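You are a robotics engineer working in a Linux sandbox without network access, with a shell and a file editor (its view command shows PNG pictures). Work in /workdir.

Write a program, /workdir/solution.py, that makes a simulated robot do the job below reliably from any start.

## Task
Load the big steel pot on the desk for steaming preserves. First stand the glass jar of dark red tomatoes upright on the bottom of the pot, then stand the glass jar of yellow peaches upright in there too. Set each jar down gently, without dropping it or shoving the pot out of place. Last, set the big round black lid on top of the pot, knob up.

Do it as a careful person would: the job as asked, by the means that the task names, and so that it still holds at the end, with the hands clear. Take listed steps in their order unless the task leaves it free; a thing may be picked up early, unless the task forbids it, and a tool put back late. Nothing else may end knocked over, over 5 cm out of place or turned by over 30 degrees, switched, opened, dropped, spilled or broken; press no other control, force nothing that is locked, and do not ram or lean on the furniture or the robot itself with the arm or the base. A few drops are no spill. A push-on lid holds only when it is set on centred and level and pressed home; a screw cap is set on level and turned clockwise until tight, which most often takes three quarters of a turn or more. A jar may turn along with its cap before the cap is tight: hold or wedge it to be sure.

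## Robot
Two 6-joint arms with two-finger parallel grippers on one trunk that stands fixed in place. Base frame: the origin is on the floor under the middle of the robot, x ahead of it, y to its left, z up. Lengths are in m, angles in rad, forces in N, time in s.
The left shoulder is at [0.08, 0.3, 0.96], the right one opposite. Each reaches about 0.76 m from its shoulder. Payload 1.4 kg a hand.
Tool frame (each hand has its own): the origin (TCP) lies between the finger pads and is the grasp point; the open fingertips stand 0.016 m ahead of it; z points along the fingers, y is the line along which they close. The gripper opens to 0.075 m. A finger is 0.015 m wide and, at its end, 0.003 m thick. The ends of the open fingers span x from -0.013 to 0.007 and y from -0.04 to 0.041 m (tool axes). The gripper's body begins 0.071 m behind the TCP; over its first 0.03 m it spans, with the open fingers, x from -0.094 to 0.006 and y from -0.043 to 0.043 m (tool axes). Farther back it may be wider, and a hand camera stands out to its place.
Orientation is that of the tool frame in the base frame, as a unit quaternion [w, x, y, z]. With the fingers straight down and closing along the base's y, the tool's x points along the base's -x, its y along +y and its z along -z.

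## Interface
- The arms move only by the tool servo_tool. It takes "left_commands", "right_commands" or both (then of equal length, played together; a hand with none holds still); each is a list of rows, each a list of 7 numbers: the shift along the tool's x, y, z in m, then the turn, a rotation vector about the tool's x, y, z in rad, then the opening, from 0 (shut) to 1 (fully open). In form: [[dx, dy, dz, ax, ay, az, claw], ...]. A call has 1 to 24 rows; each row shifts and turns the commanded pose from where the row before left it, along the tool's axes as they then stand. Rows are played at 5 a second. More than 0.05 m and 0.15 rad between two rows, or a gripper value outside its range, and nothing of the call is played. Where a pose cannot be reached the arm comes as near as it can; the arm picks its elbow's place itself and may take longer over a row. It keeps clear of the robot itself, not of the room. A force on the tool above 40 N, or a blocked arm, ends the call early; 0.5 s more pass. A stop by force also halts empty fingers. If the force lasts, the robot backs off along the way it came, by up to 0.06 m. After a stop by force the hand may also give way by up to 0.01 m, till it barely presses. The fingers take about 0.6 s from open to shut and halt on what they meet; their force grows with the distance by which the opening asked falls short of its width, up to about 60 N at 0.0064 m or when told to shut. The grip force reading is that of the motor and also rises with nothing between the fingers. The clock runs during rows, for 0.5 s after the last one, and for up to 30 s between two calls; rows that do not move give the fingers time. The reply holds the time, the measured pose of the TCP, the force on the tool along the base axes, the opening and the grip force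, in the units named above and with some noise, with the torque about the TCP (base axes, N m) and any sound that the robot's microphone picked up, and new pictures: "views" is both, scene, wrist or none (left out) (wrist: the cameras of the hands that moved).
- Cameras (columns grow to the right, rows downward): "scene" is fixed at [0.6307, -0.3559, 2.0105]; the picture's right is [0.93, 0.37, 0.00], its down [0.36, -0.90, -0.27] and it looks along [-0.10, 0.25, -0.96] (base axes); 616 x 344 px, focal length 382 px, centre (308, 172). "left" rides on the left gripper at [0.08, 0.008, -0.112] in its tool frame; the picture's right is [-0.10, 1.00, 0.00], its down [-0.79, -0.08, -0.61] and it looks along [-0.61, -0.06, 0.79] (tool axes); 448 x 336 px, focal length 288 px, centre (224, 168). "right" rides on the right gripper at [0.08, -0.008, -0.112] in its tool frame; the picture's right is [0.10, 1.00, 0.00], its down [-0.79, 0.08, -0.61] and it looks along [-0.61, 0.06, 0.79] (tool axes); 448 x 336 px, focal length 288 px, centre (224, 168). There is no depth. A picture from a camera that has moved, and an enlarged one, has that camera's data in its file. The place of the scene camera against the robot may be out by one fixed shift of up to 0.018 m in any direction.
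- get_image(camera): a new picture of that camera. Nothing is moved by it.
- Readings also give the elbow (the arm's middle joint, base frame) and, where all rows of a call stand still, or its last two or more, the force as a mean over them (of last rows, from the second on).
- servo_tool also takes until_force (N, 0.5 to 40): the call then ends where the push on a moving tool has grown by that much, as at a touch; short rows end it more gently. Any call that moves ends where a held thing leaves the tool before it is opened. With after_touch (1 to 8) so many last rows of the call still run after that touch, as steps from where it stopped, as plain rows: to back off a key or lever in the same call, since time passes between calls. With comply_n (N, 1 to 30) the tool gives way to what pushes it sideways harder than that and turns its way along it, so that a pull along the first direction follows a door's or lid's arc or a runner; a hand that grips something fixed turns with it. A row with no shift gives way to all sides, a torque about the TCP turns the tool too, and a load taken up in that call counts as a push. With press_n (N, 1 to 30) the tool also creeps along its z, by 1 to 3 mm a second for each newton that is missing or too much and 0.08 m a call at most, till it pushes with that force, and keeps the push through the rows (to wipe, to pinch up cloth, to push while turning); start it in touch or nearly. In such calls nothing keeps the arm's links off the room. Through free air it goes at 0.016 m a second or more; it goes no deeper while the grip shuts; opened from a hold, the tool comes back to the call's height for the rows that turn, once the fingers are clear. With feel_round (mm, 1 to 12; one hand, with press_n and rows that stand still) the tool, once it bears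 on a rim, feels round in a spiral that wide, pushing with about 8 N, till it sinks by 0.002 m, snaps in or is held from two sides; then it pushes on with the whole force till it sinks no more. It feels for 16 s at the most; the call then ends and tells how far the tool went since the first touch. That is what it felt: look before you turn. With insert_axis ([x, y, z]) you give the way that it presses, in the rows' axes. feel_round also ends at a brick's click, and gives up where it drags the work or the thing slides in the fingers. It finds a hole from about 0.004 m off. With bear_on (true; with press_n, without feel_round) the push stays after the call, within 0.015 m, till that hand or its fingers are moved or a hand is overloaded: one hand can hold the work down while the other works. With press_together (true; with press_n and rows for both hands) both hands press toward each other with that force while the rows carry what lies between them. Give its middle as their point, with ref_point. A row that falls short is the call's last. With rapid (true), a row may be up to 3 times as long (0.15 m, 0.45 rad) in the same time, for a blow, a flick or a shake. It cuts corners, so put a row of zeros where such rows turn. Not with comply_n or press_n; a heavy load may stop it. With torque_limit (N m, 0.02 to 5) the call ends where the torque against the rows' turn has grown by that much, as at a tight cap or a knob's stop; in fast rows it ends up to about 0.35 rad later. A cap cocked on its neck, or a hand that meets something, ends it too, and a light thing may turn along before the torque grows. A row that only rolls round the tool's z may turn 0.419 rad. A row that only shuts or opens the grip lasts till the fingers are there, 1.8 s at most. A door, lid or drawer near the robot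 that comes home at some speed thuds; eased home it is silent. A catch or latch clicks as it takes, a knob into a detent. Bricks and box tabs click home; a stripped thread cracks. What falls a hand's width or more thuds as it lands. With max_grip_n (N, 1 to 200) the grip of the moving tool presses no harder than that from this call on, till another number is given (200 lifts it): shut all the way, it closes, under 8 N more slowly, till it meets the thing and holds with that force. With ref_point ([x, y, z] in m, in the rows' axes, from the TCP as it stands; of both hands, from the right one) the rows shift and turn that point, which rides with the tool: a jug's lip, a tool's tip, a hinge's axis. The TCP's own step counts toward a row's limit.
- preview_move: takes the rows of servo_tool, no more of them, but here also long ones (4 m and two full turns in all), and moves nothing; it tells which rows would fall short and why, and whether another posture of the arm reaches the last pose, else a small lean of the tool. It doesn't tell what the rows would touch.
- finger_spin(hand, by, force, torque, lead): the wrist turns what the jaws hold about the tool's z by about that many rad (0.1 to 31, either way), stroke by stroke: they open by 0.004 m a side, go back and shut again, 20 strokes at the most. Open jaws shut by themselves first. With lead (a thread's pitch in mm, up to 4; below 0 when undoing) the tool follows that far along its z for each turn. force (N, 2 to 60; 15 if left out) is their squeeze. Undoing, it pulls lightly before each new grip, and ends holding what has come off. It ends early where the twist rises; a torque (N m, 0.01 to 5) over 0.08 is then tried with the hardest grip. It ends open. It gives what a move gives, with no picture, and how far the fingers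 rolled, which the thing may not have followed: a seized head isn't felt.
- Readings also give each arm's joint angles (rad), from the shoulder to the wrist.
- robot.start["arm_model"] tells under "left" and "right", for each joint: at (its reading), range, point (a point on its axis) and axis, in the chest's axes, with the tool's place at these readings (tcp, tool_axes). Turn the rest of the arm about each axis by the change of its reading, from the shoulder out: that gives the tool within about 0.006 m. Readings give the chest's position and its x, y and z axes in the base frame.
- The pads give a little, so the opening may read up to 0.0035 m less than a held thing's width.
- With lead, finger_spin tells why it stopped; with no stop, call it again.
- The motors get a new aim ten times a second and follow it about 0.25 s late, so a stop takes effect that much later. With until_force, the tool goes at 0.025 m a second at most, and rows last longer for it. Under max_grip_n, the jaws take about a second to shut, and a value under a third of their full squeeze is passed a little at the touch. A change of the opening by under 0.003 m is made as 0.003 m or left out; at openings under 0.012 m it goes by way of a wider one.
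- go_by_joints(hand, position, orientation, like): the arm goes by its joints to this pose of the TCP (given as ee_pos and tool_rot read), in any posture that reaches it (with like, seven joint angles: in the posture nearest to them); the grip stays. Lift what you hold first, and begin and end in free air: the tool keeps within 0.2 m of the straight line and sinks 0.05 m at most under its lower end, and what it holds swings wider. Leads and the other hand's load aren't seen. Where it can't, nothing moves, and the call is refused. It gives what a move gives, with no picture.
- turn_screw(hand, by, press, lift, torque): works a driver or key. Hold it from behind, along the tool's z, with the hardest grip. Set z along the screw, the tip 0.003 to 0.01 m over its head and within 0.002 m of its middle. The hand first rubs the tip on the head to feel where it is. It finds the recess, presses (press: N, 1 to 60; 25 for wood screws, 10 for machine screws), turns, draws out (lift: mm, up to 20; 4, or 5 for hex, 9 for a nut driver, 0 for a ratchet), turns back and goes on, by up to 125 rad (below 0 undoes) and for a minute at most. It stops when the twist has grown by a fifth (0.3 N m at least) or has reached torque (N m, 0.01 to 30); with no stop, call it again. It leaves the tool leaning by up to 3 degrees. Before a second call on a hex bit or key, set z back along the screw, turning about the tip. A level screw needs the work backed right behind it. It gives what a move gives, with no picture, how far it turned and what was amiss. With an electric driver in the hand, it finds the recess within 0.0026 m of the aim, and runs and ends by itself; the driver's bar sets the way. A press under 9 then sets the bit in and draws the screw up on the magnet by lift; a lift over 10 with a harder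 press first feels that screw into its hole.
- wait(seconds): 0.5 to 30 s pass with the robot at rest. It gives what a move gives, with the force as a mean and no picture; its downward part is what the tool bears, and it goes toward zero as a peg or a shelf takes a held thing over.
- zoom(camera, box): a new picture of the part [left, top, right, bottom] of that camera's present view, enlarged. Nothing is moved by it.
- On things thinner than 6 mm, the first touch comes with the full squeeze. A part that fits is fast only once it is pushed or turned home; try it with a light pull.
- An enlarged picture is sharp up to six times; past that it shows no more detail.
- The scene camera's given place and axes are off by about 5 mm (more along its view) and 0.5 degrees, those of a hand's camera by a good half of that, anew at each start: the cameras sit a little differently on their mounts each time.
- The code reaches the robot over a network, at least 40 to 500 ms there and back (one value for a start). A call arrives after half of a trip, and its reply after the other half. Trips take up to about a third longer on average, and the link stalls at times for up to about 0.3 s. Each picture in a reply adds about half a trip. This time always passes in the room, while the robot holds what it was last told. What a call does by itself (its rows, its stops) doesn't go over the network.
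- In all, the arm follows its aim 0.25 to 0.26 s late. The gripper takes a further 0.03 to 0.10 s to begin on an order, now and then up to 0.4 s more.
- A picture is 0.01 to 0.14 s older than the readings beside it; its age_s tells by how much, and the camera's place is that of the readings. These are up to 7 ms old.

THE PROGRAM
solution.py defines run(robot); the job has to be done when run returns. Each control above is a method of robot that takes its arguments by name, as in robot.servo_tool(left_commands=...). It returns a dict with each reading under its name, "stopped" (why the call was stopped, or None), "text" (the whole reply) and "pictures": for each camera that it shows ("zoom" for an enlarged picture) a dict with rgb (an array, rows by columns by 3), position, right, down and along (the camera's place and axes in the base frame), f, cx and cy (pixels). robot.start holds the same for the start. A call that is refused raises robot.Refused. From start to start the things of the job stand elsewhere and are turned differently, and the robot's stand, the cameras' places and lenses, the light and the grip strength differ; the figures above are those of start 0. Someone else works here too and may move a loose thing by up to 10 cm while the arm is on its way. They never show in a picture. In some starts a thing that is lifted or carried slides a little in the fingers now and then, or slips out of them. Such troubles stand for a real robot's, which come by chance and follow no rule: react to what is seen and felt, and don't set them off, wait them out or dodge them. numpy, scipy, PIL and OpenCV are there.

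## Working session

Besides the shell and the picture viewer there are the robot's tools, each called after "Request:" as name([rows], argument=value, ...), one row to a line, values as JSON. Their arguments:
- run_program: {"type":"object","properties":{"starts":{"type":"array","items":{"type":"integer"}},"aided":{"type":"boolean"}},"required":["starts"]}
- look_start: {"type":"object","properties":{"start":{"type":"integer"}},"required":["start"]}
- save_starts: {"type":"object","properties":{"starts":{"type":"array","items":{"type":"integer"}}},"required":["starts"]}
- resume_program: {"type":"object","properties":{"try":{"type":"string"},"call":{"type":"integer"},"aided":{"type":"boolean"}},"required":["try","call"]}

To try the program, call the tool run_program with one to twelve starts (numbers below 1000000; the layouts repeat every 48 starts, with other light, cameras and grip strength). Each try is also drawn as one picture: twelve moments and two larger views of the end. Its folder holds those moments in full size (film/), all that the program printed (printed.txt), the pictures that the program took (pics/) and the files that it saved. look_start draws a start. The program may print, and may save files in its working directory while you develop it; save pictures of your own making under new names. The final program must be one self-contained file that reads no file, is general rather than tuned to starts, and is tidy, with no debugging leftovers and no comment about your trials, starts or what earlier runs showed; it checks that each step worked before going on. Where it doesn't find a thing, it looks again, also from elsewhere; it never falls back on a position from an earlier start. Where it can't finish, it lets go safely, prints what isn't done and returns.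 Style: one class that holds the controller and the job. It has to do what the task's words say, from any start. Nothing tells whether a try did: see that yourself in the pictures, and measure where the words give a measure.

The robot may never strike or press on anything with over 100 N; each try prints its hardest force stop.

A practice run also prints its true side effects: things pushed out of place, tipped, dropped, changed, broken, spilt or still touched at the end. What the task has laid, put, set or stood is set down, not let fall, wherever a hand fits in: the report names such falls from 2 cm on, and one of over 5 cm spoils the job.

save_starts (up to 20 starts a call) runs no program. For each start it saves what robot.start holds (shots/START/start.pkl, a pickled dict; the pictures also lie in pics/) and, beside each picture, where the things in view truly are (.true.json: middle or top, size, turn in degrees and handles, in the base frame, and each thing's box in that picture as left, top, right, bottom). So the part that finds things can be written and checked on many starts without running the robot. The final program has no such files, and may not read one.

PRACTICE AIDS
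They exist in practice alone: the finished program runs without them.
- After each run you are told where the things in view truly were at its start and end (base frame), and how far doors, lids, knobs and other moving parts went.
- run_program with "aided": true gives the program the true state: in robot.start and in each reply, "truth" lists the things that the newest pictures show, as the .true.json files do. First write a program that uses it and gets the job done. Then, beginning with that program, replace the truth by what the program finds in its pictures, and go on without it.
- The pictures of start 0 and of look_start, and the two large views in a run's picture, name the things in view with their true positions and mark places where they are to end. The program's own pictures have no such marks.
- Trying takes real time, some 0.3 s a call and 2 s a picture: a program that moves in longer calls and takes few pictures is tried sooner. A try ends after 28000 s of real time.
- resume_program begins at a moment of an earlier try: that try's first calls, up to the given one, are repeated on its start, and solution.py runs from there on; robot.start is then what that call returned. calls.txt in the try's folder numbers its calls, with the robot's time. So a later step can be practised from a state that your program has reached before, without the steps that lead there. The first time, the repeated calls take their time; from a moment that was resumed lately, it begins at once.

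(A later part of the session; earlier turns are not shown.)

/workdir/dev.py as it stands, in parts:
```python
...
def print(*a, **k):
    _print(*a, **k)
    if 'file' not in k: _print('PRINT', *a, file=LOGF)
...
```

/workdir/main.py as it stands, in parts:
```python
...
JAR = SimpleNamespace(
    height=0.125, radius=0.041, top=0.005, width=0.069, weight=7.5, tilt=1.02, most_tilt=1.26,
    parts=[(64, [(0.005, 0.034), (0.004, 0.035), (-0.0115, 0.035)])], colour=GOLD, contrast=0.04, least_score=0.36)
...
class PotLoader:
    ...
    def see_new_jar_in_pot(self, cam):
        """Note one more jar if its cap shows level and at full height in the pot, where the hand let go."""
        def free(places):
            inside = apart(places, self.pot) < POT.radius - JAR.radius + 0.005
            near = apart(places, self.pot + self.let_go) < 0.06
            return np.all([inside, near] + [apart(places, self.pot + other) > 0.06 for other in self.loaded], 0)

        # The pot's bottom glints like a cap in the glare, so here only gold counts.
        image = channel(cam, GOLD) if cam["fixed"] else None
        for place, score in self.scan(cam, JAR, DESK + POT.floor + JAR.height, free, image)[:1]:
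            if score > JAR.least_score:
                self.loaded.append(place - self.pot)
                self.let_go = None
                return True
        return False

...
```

```bash
cd /workdir && python3 - <<'E'
s=open('main.py').read()
a="""[:1]:
            if score > 0.3:"""
assert s.count(a)==1
s=s.replace(a,"""[:1]:
            if score > JAR.least_score:""")
open('main.py','w').write(s)
import ast,re
t=ast.parse(s)
names=[n.name for n in ast.walk(t) if isinstance(n,ast.FunctionDef)]+[x.id for n in t.body if isinstance(n,ast.Assign) for x in ast.walk(n.targets[0]) if isinstance(x,ast.Name)]
print('unused:',[n for n in names if len(re.findall(r'\b'+n+r'\b',s))<2])
print('attrs used once:',[n for n in set(re.findall(r'self\.(\w+)',s)) if len(re.findall(r'\b'+n+r'\b',s))<2])
print('long:',[i+1 for i,l in enumerate(s.split('\n')) if len(l)>120], 'lines',s.count('\n'))
E
cp main.py solution.py; sed -n '/^class PotLoader/,/# -* planning/p' main.py; sed -n '/# -* handling/,/# -* looking/p' main.py
```

```text
unused: ['__init__']
attrs used once: []
long: [] lines 914
class PotLoader:
    """Moves the arms, finds the things and does the job. A step that fails raises RuntimeError.

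    Places of things are kept as the scene camera gives them; a hand's `shift` turns them
    into the places at which that hand reads them, and is measured anew at each grasp.
    """

    def __init__(self, robot):
        self.robot = robot
        self.reading = robot.start
        self.aim = {hand: self.pose(hand) for hand in BASE}
        self.command = {hand: self.joints(hand) for hand in BASE}
        self.opening = {hand: 1.0 for hand in BASE}
        self.shift = {hand: np.zeros(3) for hand in BASE}
        self.mount = {hand: (0.5, np.zeros(3)) for hand in BASE}
        self.way_out = {hand: [] for hand in BASE}
        self.held = None
        self.pot = None
        self.handles = []
        self.lid = None
        self.jars = []
        self.loaded = []
        self.let_go = None
        self.detour = 0.0

    # ------------------------------------------------------------ the job

    def run(self):
        steps = [("the jar of tomatoes is not in the pot", lambda: self.load_jar("tomatoes")),
                 ("the jar of peaches is not in the pot", lambda: self.load_jar("peaches")),
                 ("the lid is not on the pot", self.cover_pot)]
        while steps and self.persist(steps[0][1]):
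            steps.pop(0)
        if steps:
            self.persist(self.clear_hands)
        print("Not done: " + "; ".join(text for text, _ in steps) + "." if steps else "Done.")

    def persist(self, step):
        """Do a step with both hands free and parked, starting afresh from another side whenever it fails."""
        for self.detour in DETOURS:
            try:
                self.clear_hands()
                step()
                return True
            except (RuntimeError, self.robot.Refused) as trouble:
                print(f"Trouble: {trouble}.")
        return False

    def clear_hands(self):
        if self.held:
            self.put_back()
        for hand in BASE:
            self.park(hand)

    def load_jar(self, contents):
        hand = "right"
        self.look_for("the pot", self.see_pot)
        if self.let_go is not None and self.see_new_jar_in_pot(self.picture("scene")):
            return
        self.take(hand, self.find_jar(hand, contents))
        self.lower(hand, self.carry_over_pot(hand))
        self.release(hand)
        self.move(hand, offset(self.aim[hand], up=0.035), pace=0.012)
        self.park(hand)
        self.look_for(f"the jar of {contents} upright in the pot", self.see_new_jar_in_pot)

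    def find_jar(self, hand, contents):
        """Bring the hand before the jar with these contents, and return what it sees there."""
        others = []
        while True:
            self.look_for(f"the jar of {contents}", lambda cam: self.see_jars(cam, others))
            jar = min((jar for jar in self.jars if all(apart(jar, other) > 0.04 for other in others)),
                      key=lambda jar: apart(jar, BASE[hand]))
            target = self.approach(hand, JAR, jar)
            if self.contents(target) == contents:
                return target
            others.append(jar)
            self.park(hand)

    def carry_over_pot(self, hand):
        """Carry the jar to a free spot over the pot's bottom. Returns the pose in which it will stand."""
        for _ in range(4):
            self.pot_moved()
            spot = self.plan_spot(hand)
            self.move(hand, offset(spot, height=self.aim[hand][2]), pace=0.022)
            if not self.pot_moved():
                return spot
        raise RuntimeError("the pot does not stay in its place")

    def cover_pot(self):
        for _ in range(5):
            self.look_for("the lid", self.see_lid)
            if self.lid_on_pot():
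                self.pot_moved(self.lid)
                if apart(self.lid, self.pot) < LID_TOLERANCE:
                    return
            else:
                self.look_for("the pot", self.see_pot)
            hand, stopover = self.plan_lid()
            self.take(hand, self.approach(hand, LID, self.lid), high=stopover is None and not self.lid_on_pot())
            if stopover is None:
                self.set_lid_on_pot(hand)
            else:
                spot = self.lid_pose(hand, stopover)
                self.move(hand, offset(spot, up=0.04), pace=0.02)
                self.lower(hand, spot)
                self.release(hand)
            self.leave(hand, self.aim[hand])
            self.park(hand)
        raise RuntimeError("the lid does not come to lie in the middle of the pot")

    def set_lid_on_pot(self, hand):
        """Set the held lid on the rim, as near to the pot's middle as this arm reaches."""
        if not self.lid_on_pot():
            self.pot_moved()
        for _ in range(4):
            spot = self.lid_pose(hand, self.seat())
            if apart(spot, self.seat() + self.shift[hand]) > 0.115:
                raise RuntimeError("the pot is out of this arm's reach")
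            self.move(hand, offset(spot, up=0.035), pace=0.022)
            expected = self.pose(hand)[:3] - self.shift[hand]
            seen = self.closer_look(LID, expected - 0.006 * UP)
            if seen is None:
                break
            self.shift[hand] += (expected - seen) * [1, 1, 0]
            if not self.pot_moved(seen) and apart(seen, expected) < 0.003:
                break
        self.lower(hand, offset(self.lid_pose(hand, self.seat()), back=LANDING_SLIDE))
        for _ in range(3):
            seen = self.closer_look(LID, np.r_[(self.pose(hand)[:3] - self.shift[hand])[:2], self.seat()[2]])
            if seen is None or not 0.003 < apart(seen, self.seat()) < 0.015:
                break
            self.move(hand, self.aim[hand] + np.r_[self.seat() - seen, 0, 0], pace=0.003)
        self.release(hand)

    def seat(self):
        """The place of the lid when it lies in the middle of the pot."""
        return self.pot + LID.height * UP

    def lid_on_pot(self):
        return self.lid is not None and self.lid[2] > RIM

    # ------------------------------------------------------------ planning
    # ------------------------------------------------------------ handling

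    def approach(self, hand, thing, place):
        """Bring the hand before a thing and look at it. Returns the view and the grasp that it shows."""
        grasp, room = self.plan_grasp(hand, thing, place)
        if room < -0.01:
            raise RuntimeError("there is no free way to the thing")
        over, far, _ = self.way_in(grasp)
        self.move(hand, over)
        self.way_out[hand] = [over]
        self.move(hand, far)
        self.way_out[hand] = [far, over]
        cam = self.hand_view(hand)
        point, support = self.sight(cam, thing, grasp[:3], 0.04, 0.05)
        if support < 0.42 or apart(point, grasp) > 0.045 or self.has_moved(thing, place):
            raise RuntimeError("the thing is not where it was seen")
        return SimpleNamespace(thing=thing, place=place, cam=cam, grasp=pose_at(point, *grasp[3:]))

    def take(self, hand, target, high=True):
        """Close in on the thing that the hand is looking at, grip it and lift it."""
        thing, grasp = target.thing, target.grasp
        for _ in range(3):
            near = self.way_in(grasp)[2]
            self.move(hand, near, pace=0.015)
            point, support = self.sight(self.hand_view(hand), thing, grasp[:3], 0.007, 0.0005)
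            if support < 0.3:
                raise RuntimeError("the thing is no longer before the hand")
            grasp = pose_at(point, *grasp[3:])
            if abs((point - self.pose(hand)[:3]) @ level(grasp[3] + np.pi / 2)) < 0.002:
                break
        for arm, shift in self.shift.items():
            self.shift[arm] = np.where([True, True, arm == hand], point - target.place, shift)
        self.way_out[hand].insert(0, near)
        grasp = offset(grasp, back=0.002)
        self.move(hand, grasp, pace=0.008)
        if np.linalg.norm(self.pose(hand)[:3] - grasp[:3]) > 0.003:
            self.move(hand, grasp)
        self.grip(hand, 0.0)
        if abs(self.reading[f"{hand}_gripper_width"] - thing.width) > 0.005:
            raise RuntimeError("the fingers did not close on the thing")
        top = RIM + self.shift[hand][2] + thing.height + 0.04 if high else grasp[2] + 0.04
        route = self.plan_lift(hand, thing, grasp, target.place, top)
        self.held = SimpleNamespace(hand=hand, thing=thing, weight=0.0, grasp=grasp, route=route)
        self.jars = [jar for jar in self.jars if jar is not target.place]
        self.move(hand, offset(grasp, up=0.004), weight=thing.weight)
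        self.move(hand, *route[:2], pace=0.012)
        self.weigh(hand)
        self.way_out[hand] = []
        self.move(hand, route[2], pace=0.022)

    def weigh(self, hand):
        """Correct the borne weight by how far the arm has sagged under it."""
        compliance = (forward(hand, self.joints(hand)).levers ** 2 / STIFFNESS).sum()
        self.move(hand, self.aim[hand], weight=self.held.weight - np.clip(self.lag(hand) / compliance, -2, 2))

    def lower(self, hand, spot):
        """Lower the held thing until it touches, and hand its weight over."""
        self.move(hand, offset(spot, up=0.035), pace=0.018)
        lag = max(self.lag(hand), 0)
        self.move(hand, offset(spot, up=0.014), pace=0.005)
        for height in np.arange(0.007, -0.04, -0.007):
            self.move(hand, offset(spot, up=height), pace=0.005)
            if self.lag(hand) - lag > 0.008:
                break
        else:
            raise RuntimeError("nothing is felt under the held thing")
        self.move(hand, offset(self.pose(hand), up=-0.004), weight=0.0)
        self.move(hand, self.pose(hand))

    def release(self, hand):
        self.note_empty(hand)
        self.grip(hand, 1.0)

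    def note_empty(self, hand):
        """Note that the hand holds nothing any more, and where from the pot's middle it let go."""
        self.held = None
        self.let_go = self.pose(hand)[:3] - self.shift[hand] - self.pot

    def put_back(self):
        """Return the held thing to where it was taken."""
        hand, grasp, route = self.held.hand, self.held.grasp, self.held.route
        self.move(hand, self.aim[hand], weight=max(self.held.weight, self.held.thing.weight))
        if not self.way_out[hand]:
            self.move(hand, offset(self.aim[hand], height=route[2][2]), route[2], route[1], pace=0.02)
        self.lower(hand, grasp)
        self.release(hand)
        self.leave(hand, self.aim[hand])

    def leave(self, hand, grasp):
        self.way_out[hand] = self.way_in(grasp)[::-1]

    def park(self, hand, bearing=None, tilt=0.6):
        """Open the empty hand, draw it clear of everything and hold it beside the robot."""
        bearing = PARK_BEARING[hand] if bearing is None else bearing
        rest = offset(pose_at(BASE[hand] + 0.32 * level(bearing), bearing, tilt), height=TRAVEL)
        if self.opening[hand] < 1:
            self.grip(hand, 1.0)
        way_out, self.way_out[hand] = self.way_out[hand], []
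        for pose in way_out:
            if pose[2] > self.aim[hand][2]:
                self.move(hand, pose, pace=0.02)
        if self.aim[hand][4] < 0.2:
            point = self.aim[hand][:3]
            raised = pose_at(point + 0.1 * UP, bearing_of(point - BASE[hand]), 0.0)
            self.move(hand, raised, offset(raised, height=TRAVEL, tilt=tilt))
        self.move(hand, offset(self.aim[hand], height=max(TRAVEL, self.aim[hand][2])), rest)

    # ------------------------------------------------------------ looking
```

```bash
cd /workdir && cmp main.py solution.py && wc -l solution.py && python -c "import ast;ast.parse(open('solution.py').read())" && ls
```

```text
914 solution.py
data.py
dev.py
dev_fault.py
e1.py
e2.py
e3.py
feas.py
gap.py
jo.py
lib.py
lidset.pkl
lidset.py
main.py
main_v15.py
main_v17.py
mont.py
pc.py
pics
runs
shots
sl.sh
sol_018.py
solution.py
st.py
start0
t1.py
t2.py
t3.py
t4.py
t5.py
t6.py
th.py
tin.py
tl.py
tlid.py
tlid2.py
tp.py
tr.py
tr2.py
ts.py
vis.py
```

```bash
cd /workdir && sed -n 1,460p solution.py
```

```text
"""Stand a jar of tomatoes and a jar of peaches in a stock pot, then put the lid on.

The scene camera gives the layout, the hand cameras guide each grasp, and things
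are set down by feel. A pose is [x, y, z, heading, tilt]: the grasp point, the
compass direction of the fingers and their angle from straight down.
"""
from types import SimpleNamespace

import cv2
import numpy as np
from scipy.optimize import differential_evolution
from scipy.spatial.transform import Rotation

UP = np.array([0.0, 0.0, 1.0])

# The arms: joints are swivel, shoulder, elbow, wrist pitch, wrist yaw and roll.
BASE = {"left": np.array([0.06, 0.3, 0.96]), "right": np.array([0.06, -0.3, 0.96])}
SHOULDER, UPPER_ARM, FOREARM, WRIST, HAND, GRASP_OFFSET = 0.02, 0.26404, 0.25225, 0.074, 0.1663, 0.044
ELBOW_OFFSET = 0.2402
STRETCH = 0.512
WRIST_LIMITS = np.array([1.38, 1.5, 2.0])
STIFFNESS = np.array([80.0, 80.0, 80.0, 10.0, 10.0, 10.0])
FRICTION = np.array([0.003, 0.011, 0.012, 0.010, 0.004, 0.004])
PARK_BEARING = {"left": 0.5, "right": -1.0}
SWEEP_BEARINGS = {"left": (0.2, -0.3, -0.7), "right": (-0.7, -0.2, 0.3)}

# The left hand in its tool frame: spheres (x, y, z, radius) round it, and the edge of an open finger.
HAND_SPHERES = np.array(
    [(0.087, 0.009, -0.121, 0.02)]
    + [(x, 0.009, -0.123, 0.011) for x in (0.0, 0.02, 0.04, 0.06)]
    + [(-0.044, 0.0, z, 0.031) for z in (-0.1, -0.135, -0.17)]
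    + [(x, y, -0.064, 0.011) for x in (0.0, -0.05, -0.095) for y in (-0.057, 0.057)]
    + [(0.0, y, z, 0.008) for z in (-0.03, 0.008) for y in (-0.04, 0.04)])
FINGER_EDGE = np.array([(0.0048, 0.0445, -0.0066), (0.0048, 0.0395, 0.0144), (0.0048, 0.0375, 0.0144),
                        (-0.0052, 0.0375, 0.0144), (-0.0207, 0.0375, -0.0016)])

# Weights on the logarithms of red, green and blue. Their edges do not depend on the colour cast.
LIGHT = np.array([1.0, 1.0, 1.0]) / 3
WARM = np.array([1.0, 0.0, -1.0])
GOLD = np.array([-0.5, 1.0, -0.5])

# The things. Each is known by its grasp point (the pot: the middle of its rim), which is
# `height` over its foot. `parts` are its convex pieces, each a number of outline points and
# circles (height, radius). `colour` makes it brighter than its surroundings by `contrast` or more.
DESK = 0.755
POT = SimpleNamespace(
    height=0.22, radius=0.146, floor=0.004, handle_reach=0.173, handle_height=-0.035,
    parts=[(96, [(0.0, 0.146)])], colour=-WARM - 0.2 * LIGHT, contrast=0.09, least_score=0.33)
JAR = SimpleNamespace(
    height=0.125, radius=0.041, top=0.005, width=0.069, weight=7.5, tilt=1.02, most_tilt=1.26,
    parts=[(64, [(0.005, 0.034), (0.004, 0.035), (-0.0115, 0.035)])], colour=GOLD, contrast=0.04, least_score=0.36)
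LID = SimpleNamespace(
    height=0.059, radius=0.151, top=-0.024, width=0.038, weight=5.0, tilt=1.02, most_tilt=1.02,
    parts=[(40, [(0.006, 0.0165), (0.004, 0.0193), (-0.005, 0.0195), (-0.0105, 0.0085)]),
           (24, [(-0.0105, 0.0083), (-0.024, 0.0094)]),
           (120, [(-0.024 - 0.032 * (r / 0.151) ** 2, r) for r in np.linspace(0.01, 0.151, 12)] + [(-0.059, 0.151)])],
    colour=-LIGHT - 0.5 * WARM, contrast=0.12, least_score=0.35)
FINGERS = SimpleNamespace(colour=-LIGHT, contrast=0.2)
RIM = DESK + POT.height
TRAVEL = RIM + 0.12
LOOK_TILT = 0.79
LID_TOLERANCE = 0.009
LANDING_SLIDE = 0.004
DETOURS = (0.0, 0.0, 0.4, -0.4, 0.2, -0.2)


# ---------------------------------------------------------------- geometry

def level(bearing):
    """Horizontal unit vectors in these compass directions."""
    return np.stack([np.cos(bearing), np.sin(bearing), np.zeros_like(bearing)], -1)


def bearing_of(vector):
    return np.arctan2(vector[..., 1], vector[..., 0])


def apart(a, b):
    """Horizontal distance."""
    return np.hypot(a[..., 0] - b[..., 0], a[..., 1] - b[..., 1])


def grid(centre, reach, step, axes=np.eye(3)):
    counts = np.round(np.divide(reach, step))
    steps = np.stack(np.meshgrid(*[np.arange(-n, n + 1) for n in counts], indexing="ij"), -1)
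    return centre + (steps.reshape(-1, 3) * step) @ axes


def pose_at(point, heading, tilt):
    return np.stack(np.broadcast_arrays(point[..., 0], point[..., 1], point[..., 2], heading, tilt), -1)


def offset(pose, back=0.0, up=0.0, height=None, tilt=None):
    """The pose drawn back against its heading and raised, or put at another height or tilt."""
    moved = pose.copy()
    moved[..., :3] += up * UP - back * level(pose[..., 3])
    moved[..., 2] = moved[..., 2] if height is None else height
    moved[..., 4] = moved[..., 4] if tilt is None else tilt
    return moved


def between(hand, start, end, shares):
    """Poses on the way from start to end, which curves round the arm's swivel axis."""
    ends = [np.concatenate([np.stack([apart(pose, BASE[hand]), bearing_of(pose[..., :3] - BASE[hand])], -1),
                            pose[..., 2:]], -1)[..., None, :] for pose in (start, end)]
    polar = ends[0] + (ends[1] - ends[0]) * np.asarray(shares)[:, None]
    flat = BASE[hand] + polar[..., :1] * level(polar[..., 1])
    return np.concatenate([flat[..., :2], polar[..., 2:]], -1)


def tool_axes(pose):
    ahead, tilt = level(pose[..., 3]), pose[..., 4:]
    z = ahead * np.sin(tilt) - UP * np.cos(tilt)
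    x = -ahead * np.cos(tilt) - UP * np.sin(tilt)
    return np.stack([x, np.cross(z, x), z], -1)


def inverse(hand, point, axes, stretch=STRETCH):
    """Joint angles for a tool frame, drawn in towards the robot if it is out of reach."""
    x, y, z = axes[..., 0], axes[..., 1], axes[..., 2]
    wrist = point - HAND * z - GRASP_OFFSET * x - BASE[hand]
    swivel = bearing_of(wrist)
    ahead = level(swivel)
    pitch = np.arctan2((z * ahead).sum(-1), z[..., 2]) % (2 * np.pi)
    rise = wrist[..., 2] - WRIST * np.cos(pitch)
    run = (wrist * ahead).sum(-1) - SHOULDER - WRIST * np.sin(pitch)
    run = np.minimum(run, np.sqrt(np.maximum(stretch ** 2 - rise ** 2, 0)))
    cosine = (run ** 2 + rise ** 2 - UPPER_ARM ** 2 - FOREARM ** 2) / (2 * UPPER_ARM * FOREARM)
    bend = np.arccos(np.clip(cosine, -1, 1))
    shoulder = np.arctan2(run, rise) - np.arctan2(FOREARM * np.sin(bend), UPPER_ARM + FOREARM * np.cos(bend))
    yaw = np.arcsin(np.clip((z * np.cross(UP, ahead)).sum(-1), -1, 1))
    under = ahead * np.cos(pitch)[..., None] - UP * np.sin(pitch)[..., None]
    roll = np.arctan2(-(y * under).sum(-1), (x * under).sum(-1))
    elbow = bend + ELBOW_OFFSET
    return np.stack([swivel, shoulder, elbow, pitch - shoulder - elbow, yaw, roll], -1)


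def forward(hand, joints):
    """The tool frame, spheres round the forearm and wrist, and each joint's lever for a hanging load."""
    ahead = level(joints[..., 0])
    side = np.cross(UP, ahead)
    angles = np.cumsum(joints[..., 1:4], -1)[..., None] - [[0], [ELBOW_OFFSET], [0]]
    upper, fore, link = np.moveaxis(ahead[..., None, :] * np.sin(angles) + UP * np.cos(angles), -2, 0)
    under = np.cross(side, link)
    shoulder = BASE[hand] + SHOULDER * ahead
    elbow = shoulder + UPPER_ARM * upper
    wrist = elbow + FOREARM * fore
    knuckle = wrist + WRIST * link
    z = link * np.cos(joints[..., 4:5]) + side * np.sin(joints[..., 4:5])
    x = under * np.cos(joints[..., 5:]) + np.cross(z, under) * np.sin(joints[..., 5:])
    point = knuckle + HAND * z + GRASP_OFFSET * x
    hinges = [(UP, shoulder), (side, shoulder), (side, elbow), (side, wrist), (-under, knuckle), (z, knuckle)]
    return SimpleNamespace(
        point=point, axes=np.stack([x, np.cross(z, x), z], -1),
        spheres=np.stack([knuckle - 0.055 * under, knuckle - 0.037 * link]
                         + [wrist - back * fore for back in (0, 0.05, 0.1, 0.15)], -2),
        levers=np.stack([np.cross(axis, point - pivot)[..., 2] for axis, pivot in hinges], -1))


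def posture(hand, pose):
    return inverse(hand, pose[..., :3], tool_axes(pose))


def reached(hand, pose):
    """The pose that the arm takes for this one: the same unless it is out of reach."""
    return pose_at(forward(hand, posture(hand, pose)).point, pose[..., 3], pose[..., 4])


def clearance(hand, waypoints, solids, load=None):
    """Least distance of arm and load from the solids, for each of a batch of routes.

    A solid is an upright tube: (middle, inner radius, outer radius, bottom, top).
    """
    poses = np.concatenate([between(hand, a, b, np.linspace(0, 1, 7)) for a, b in zip(waypoints, waypoints[1:])], -2)
    joints = posture(hand, poses)
    arm = forward(hand, joints)
    mirror = [1, np.sign(BASE[hand][1]), 1]
    in_hand = arm.point[..., None, :] + HAND_SPHERES[:, :3] * mirror @ np.swapaxes(arm.axes, -1, -2)
    bodies = [(in_hand, 0.0, 0.0, 0.0, HAND_SPHERES[:, 3]), (arm.spheres, 0.0, 0.0, 0.0, 0.042)]
    if load:
        bodies.append((arm.point[..., None, :], load.radius, load.height, load.top, 0.0))
    least = 0.03 + 0.3 * (WRIST_LIMITS - np.abs(joints[..., 3:])).min((-1, -2))
    for middle, inner, outer, bottom, top in solids:
        for centres, radius, below, above, rounding in bodies:
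            out = apart(centres, middle[..., None, None, :])
            across = np.maximum(out - outer, inner - out) - radius
            upright = np.maximum(centres[..., 2] - below - top, bottom - centres[..., 2] - above)
            gap = np.hypot(np.maximum(across, 0), np.maximum(upright, 0)) + np.minimum(np.maximum(across, upright), 0)
            least = np.minimum(least, (gap - rounding).min((-1, -2)))
    return least


# ---------------------------------------------------------------- vision

def project(cam, points):
    rays = points - cam["position"]
    scale = cam["f"] / np.maximum(rays @ cam["along"], 1e-3)
    return np.stack([cam["cx"] - 0.5 + scale * (rays @ cam["right"]),
                     cam["cy"] - 0.5 + scale * (rays @ cam["down"])], -1)


def channel(cam, colour):
    return np.log(cv2.GaussianBlur(cam["rgb"].astype(np.float32), (0, 0), 0.7) + 12) @ np.float32(colour)


def sample(image, pixels):
    """The image's values at these pixels; NaN outside it."""
    rows = pixels.reshape(len(pixels), -1, 2).astype(np.float32)
    values = cv2.remap(image, rows, None, cv2.INTER_LINEAR, borderValue=(np.nan,) * 4)
    return values.reshape(pixels.shape[:-1] + image.shape[2:])


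def spread_along(cam, centre, line, count):
    """Points and tangents along a line round the centre, shared fairly between its width and height."""
    pixels = project(cam, centre + line)
    arc = np.r_[0, np.cumsum(np.linalg.norm(np.diff(pixels, axis=0) / (np.ptp(pixels, axis=0) + 1), axis=1))]
    marks = (np.arange(count) + 0.5) * arc[-1] / count
    points, ahead, behind = (np.stack([np.interp(marks + step, arc, column) for column in line.T], 1)
                             for step in (0, 0.01, -0.01))
    return np.stack([points, ahead - behind])


def outline(cam, parts, centre, lean=np.eye(3)):
    """Points and tangents of a round thing's silhouette, relative to its centre."""
    ring = level(np.linspace(0, 2 * np.pi, 72, endpoint=False))
    hulls, pieces = [], []
    for count, circles in parts:
        cloud = np.concatenate([radius * ring + height * UP for height, radius in circles]) @ lean.T
        pixels = project(cam, centre + cloud).astype(np.float32)
        order = cv2.convexHull(pixels, returnPoints=False).ravel()
        piece = spread_along(cam, centre, cloud[np.r_[order, order[0]]], count)
        shown = [all(cv2.pointPolygonTest(hull, pixel, True) < -1 for hull in hulls)
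                 for pixel in project(cam, centre + piece[0]).tolist()]
        pieces.append(piece[:, shown])
        hulls.append(pixels[order])
    return np.concatenate(pieces, 1)


def pixels_and_normals(cam, points, tangents):
    pixels = project(cam, points)
    along = project(cam, points + tangents) - pixels
    return pixels, along[..., ::-1] * [1, -1] / (np.linalg.norm(along, axis=-1, keepdims=True) + 1e-9)


def edge_scores(cam, image, thing, shape, centres, blur):
    """How well the outline, put at each centre, follows edges that are bright on the inside.

    Over the dark pot the lid's edge may run either way; there its plain face tells it from the rim.
    """
    smooth = cv2.GaussianBlur(image, (0, 0), blur)
    slope = np.stack([cv2.Sobel(smooth, -1, 1, 0), cv2.Sobel(smooth, -1, 0, 1)], -1) * (-2.5 * blur / 8)
    field = slope / (np.linalg.norm(slope, axis=-1, keepdims=True) + 1.5 * thing.contrast)
    scores = []
    for batch in np.array_split(centres, len(centres) // 3000 + 1):
        pixels, normals = pixels_and_normals(cam, batch[:, None] + shape[0], shape[1])
        edges = np.nan_to_num(sample(field, pixels) * normals).sum(-1)
        if thing is LID and cam["fixed"] and centres[:, 2].mean() > RIM:
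            within = sample(field, project(cam, batch[:, None] + 0.9 * shape[0]))
            edges = np.abs(edges) - 2 * np.nan_to_num(within ** 2).sum(-1)
        scores.append(edges.mean(-1))
    return np.concatenate(scores)


def fit(cam, image, thing, model, guess, across, along, lean=1e-4):
    """Find an outline within `across` and `along` the line of sight from the guess.

    Returns its centre and the share of the outline that lies on edges.
    """
    distance = np.linalg.norm(guess - cam["position"])
    ray = (guess - cam["position"]) / distance
    side = np.cross(cam["down"], ray) / np.linalg.norm(np.cross(cam["down"], ray))
    axes, reach = np.array([side, np.cross(ray, side), ray]), np.array([across, across, along])
    centres = grid(guess, reach, np.array([2.5, 2.5, 7.5]) * distance / cam["f"], axes)
    start = np.r_[centres[edge_scores(cam, image, thing, model(guess), centres, 2.0).argmax()], 0, 0, 0]
    prior = np.diag(1 / np.r_[1, 1, 1, lean, lean, 1e-4] ** 2)
    prior[:3, :3] = axes.T @ np.diag(16 / reach ** 2) @ axes
    state = start
    for width in (6, 4, 3, 2, 2):
        points, tangents = model(state[:3], Rotation.from_rotvec(state[3:]).as_matrix())
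        pixels, normals = pixels_and_normals(cam, state[:3] + points, tangents)
        steps = np.arange(-width - 1.5, width + 1.6, 0.25)
        profiles = sample(image, pixels[:, None] + steps[:, None] * normals[:, None])
        seen = np.isfinite(profiles).all(1)
        drops = np.nan_to_num(profiles[:, :-12] - profiles[:, 12:])
        sharpness = np.nan_to_num(profiles[:, 3:-9] - profiles[:, 9:-3]) + 0.3 * drops
        best = np.argmax(sharpness * (1 - 0.3 * (steps[6:-6] / width) ** 2), 1)
        gaps, strength = steps[6 + best], np.maximum(drops[np.arange(len(best)), best], 0) * seen
        trust = strength ** 2 / (strength ** 2 + thing.contrast ** 2)
        motions = list(np.eye(3)) + [np.cross(axis, points) for axis in np.eye(3)]
        jacobian = np.stack([((project(cam, state[:3] + points + 1e-4 * motion) - pixels) * normals).sum(1) / 1e-4
                             for motion in motions], 1)
        change = np.zeros(6)
        for _ in range(6):
            misses = gaps - jacobian @ change
            weighted = jacobian.T * trust / (1 + (misses / (0.35 * width)) ** 2) ** 2
            change = np.linalg.solve(weighted @ jacobian + prior, weighted @ gaps + prior @ (start - state))
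        state = state + change
    return state[:3], (trust * (np.abs(misses) < 1.2)).sum() / max(seen.sum(), 0.4 * len(seen))


# ---------------------------------------------------------------- the robot at work

class PotLoader:
    """Moves the arms, finds the things and does the job. A step that fails raises RuntimeError.

    Places of things are kept as the scene camera gives them; a hand's `shift` turns them
    into the places at which that hand reads them, and is measured anew at each grasp.
    """

    def __init__(self, robot):
        self.robot = robot
        self.reading = robot.start
        self.aim = {hand: self.pose(hand) for hand in BASE}
        self.command = {hand: self.joints(hand) for hand in BASE}
        self.opening = {hand: 1.0 for hand in BASE}
        self.shift = {hand: np.zeros(3) for hand in BASE}
        self.mount = {hand: (0.5, np.zeros(3)) for hand in BASE}
        self.way_out = {hand: [] for hand in BASE}
        self.held = None
        self.pot = None
        self.handles = []
        self.lid = None
        self.jars = []
        self.loaded = []
        self.let_go = None
        self.detour = 0.0

    # ------------------------------------------------------------ the job

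    def run(self):
        steps = [("the jar of tomatoes is not in the pot", lambda: self.load_jar("tomatoes")),
                 ("the jar of peaches is not in the pot", lambda: self.load_jar("peaches")),
                 ("the lid is not on the pot", self.cover_pot)]
        while steps and self.persist(steps[0][1]):
            steps.pop(0)
        if steps:
            self.persist(self.clear_hands)
        print("Not done: " + "; ".join(text for text, _ in steps) + "." if steps else "Done.")

    def persist(self, step):
        """Do a step with both hands free and parked, starting afresh from another side whenever it fails."""
        for self.detour in DETOURS:
            try:
                self.clear_hands()
                step()
                return True
            except (RuntimeError, self.robot.Refused) as trouble:
                print(f"Trouble: {trouble}.")
        return False

    def clear_hands(self):
        if self.held:
            self.put_back()
        for hand in BASE:
            self.park(hand)

    def load_jar(self, contents):
        hand = "right"
        self.look_for("the pot", self.see_pot)
        if self.let_go is not None and self.see_new_jar_in_pot(self.picture("scene")):
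            return
        self.take(hand, self.find_jar(hand, contents))
        self.lower(hand, self.carry_over_pot(hand))
        self.release(hand)
        self.move(hand, offset(self.aim[hand], up=0.035), pace=0.012)
        self.park(hand)
        self.look_for(f"the jar of {contents} upright in the pot", self.see_new_jar_in_pot)

    def find_jar(self, hand, contents):
        """Bring the hand before the jar with these contents, and return what it sees there."""
        others = []
        while True:
            self.look_for(f"the jar of {contents}", lambda cam: self.see_jars(cam, others))
            jar = min((jar for jar in self.jars if all(apart(jar, other) > 0.04 for other in others)),
                      key=lambda jar: apart(jar, BASE[hand]))
            target = self.approach(hand, JAR, jar)
            if self.contents(target) == contents:
                return target
            others.append(jar)
            self.park(hand)

    def carry_over_pot(self, hand):
        """Carry the jar to a free spot over the pot's bottom. Returns the pose in which it will stand."""
        for _ in range(4):
            self.pot_moved()
            spot = self.plan_spot(hand)
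            self.move(hand, offset(spot, height=self.aim[hand][2]), pace=0.022)
            if not self.pot_moved():
                return spot
        raise RuntimeError("the pot does not stay in its place")

    def cover_pot(self):
        for _ in range(5):
            self.look_for("the lid", self.see_lid)
            if self.lid_on_pot():
                self.pot_moved(self.lid)
                if apart(self.lid, self.pot) < LID_TOLERANCE:
                    return
            else:
                self.look_for("the pot", self.see_pot)
            hand, stopover = self.plan_lid()
            self.take(hand, self.approach(hand, LID, self.lid), high=stopover is None and not self.lid_on_pot())
            if stopover is None:
                self.set_lid_on_pot(hand)
            else:
                spot = self.lid_pose(hand, stopover)
                self.move(hand, offset(spot, up=0.04), pace=0.02)
                self.lower(hand, spot)
                self.release(hand)
            self.leave(hand, self.aim[hand])
            self.park(hand)
        raise RuntimeError("the lid does not come to lie in the middle of the pot")

    def set_lid_on_pot(self, hand):
        """Set the held lid on the rim, as near to the pot's middle as this arm reaches."""
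        if not self.lid_on_pot():
            self.pot_moved()
        for _ in range(4):
            spot = self.lid_pose(hand, self.seat())
            if apart(spot, self.seat() + self.shift[hand]) > 0.115:
                raise RuntimeError("the pot is out of this arm's reach")
            self.move(hand, offset(spot, up=0.035), pace=0.022)
            expected = self.pose(hand)[:3] - self.shift[hand]
            seen = self.closer_look(LID, expected - 0.006 * UP)
            if seen is None:
                break
            self.shift[hand] += (expected - seen) * [1, 1, 0]
            if not self.pot_moved(seen) and apart(seen, expected) < 0.003:
                break
        self.lower(hand, offset(self.lid_pose(hand, self.seat()), back=LANDING_SLIDE))
        for _ in range(3):
            seen = self.closer_look(LID, np.r_[(self.pose(hand)[:3] - self.shift[hand])[:2], self.seat()[2]])
            if seen is None or not 0.003 < apart(seen, self.seat()) < 0.015:
                break
            self.move(hand, self.aim[hand] + np.r_[self.seat() - seen, 0, 0], pace=0.003)
        self.release(hand)

    def seat(self):
        """The place of the lid when it lies in the middle of the pot."""
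        return self.pot + LID.height * UP

    def lid_on_pot(self):
        return self.lid is not None and self.lid[2] > RIM

    # ------------------------------------------------------------ planning

    def solids(self, hand, without=None):
        """The things as upright tubes, as this hand reads them."""
        shift, bar = self.shift[hand], RIM + POT.handle_height
        things = [(self.pot, POT.radius - 0.004, POT.radius, DESK, RIM)]
        things += [(self.pot + (POT.handle_reach - 0.015) * level(bearing + part), -1, 0.022, bar - 0.01, bar + 0.01)
                   for bearing in self.handles for part in (-0.2, 0, 0.2)]
        jars = self.jars + [self.pot + place for place in self.loaded]
        things += [(jar, -1, JAR.radius - 0.004, DESK, jar[2] + JAR.top) for jar in jars]
        if self.lid is not None:
            things.append((self.lid, -1, LID.radius, self.lid[2] - LID.height, self.lid[2] + LID.top))
        return [(middle + shift, inner, outer, bottom + shift[2], top + shift[2])
                for middle, inner, outer, bottom, top in things if middle is not without]

    def way_in(self, grasp):
```

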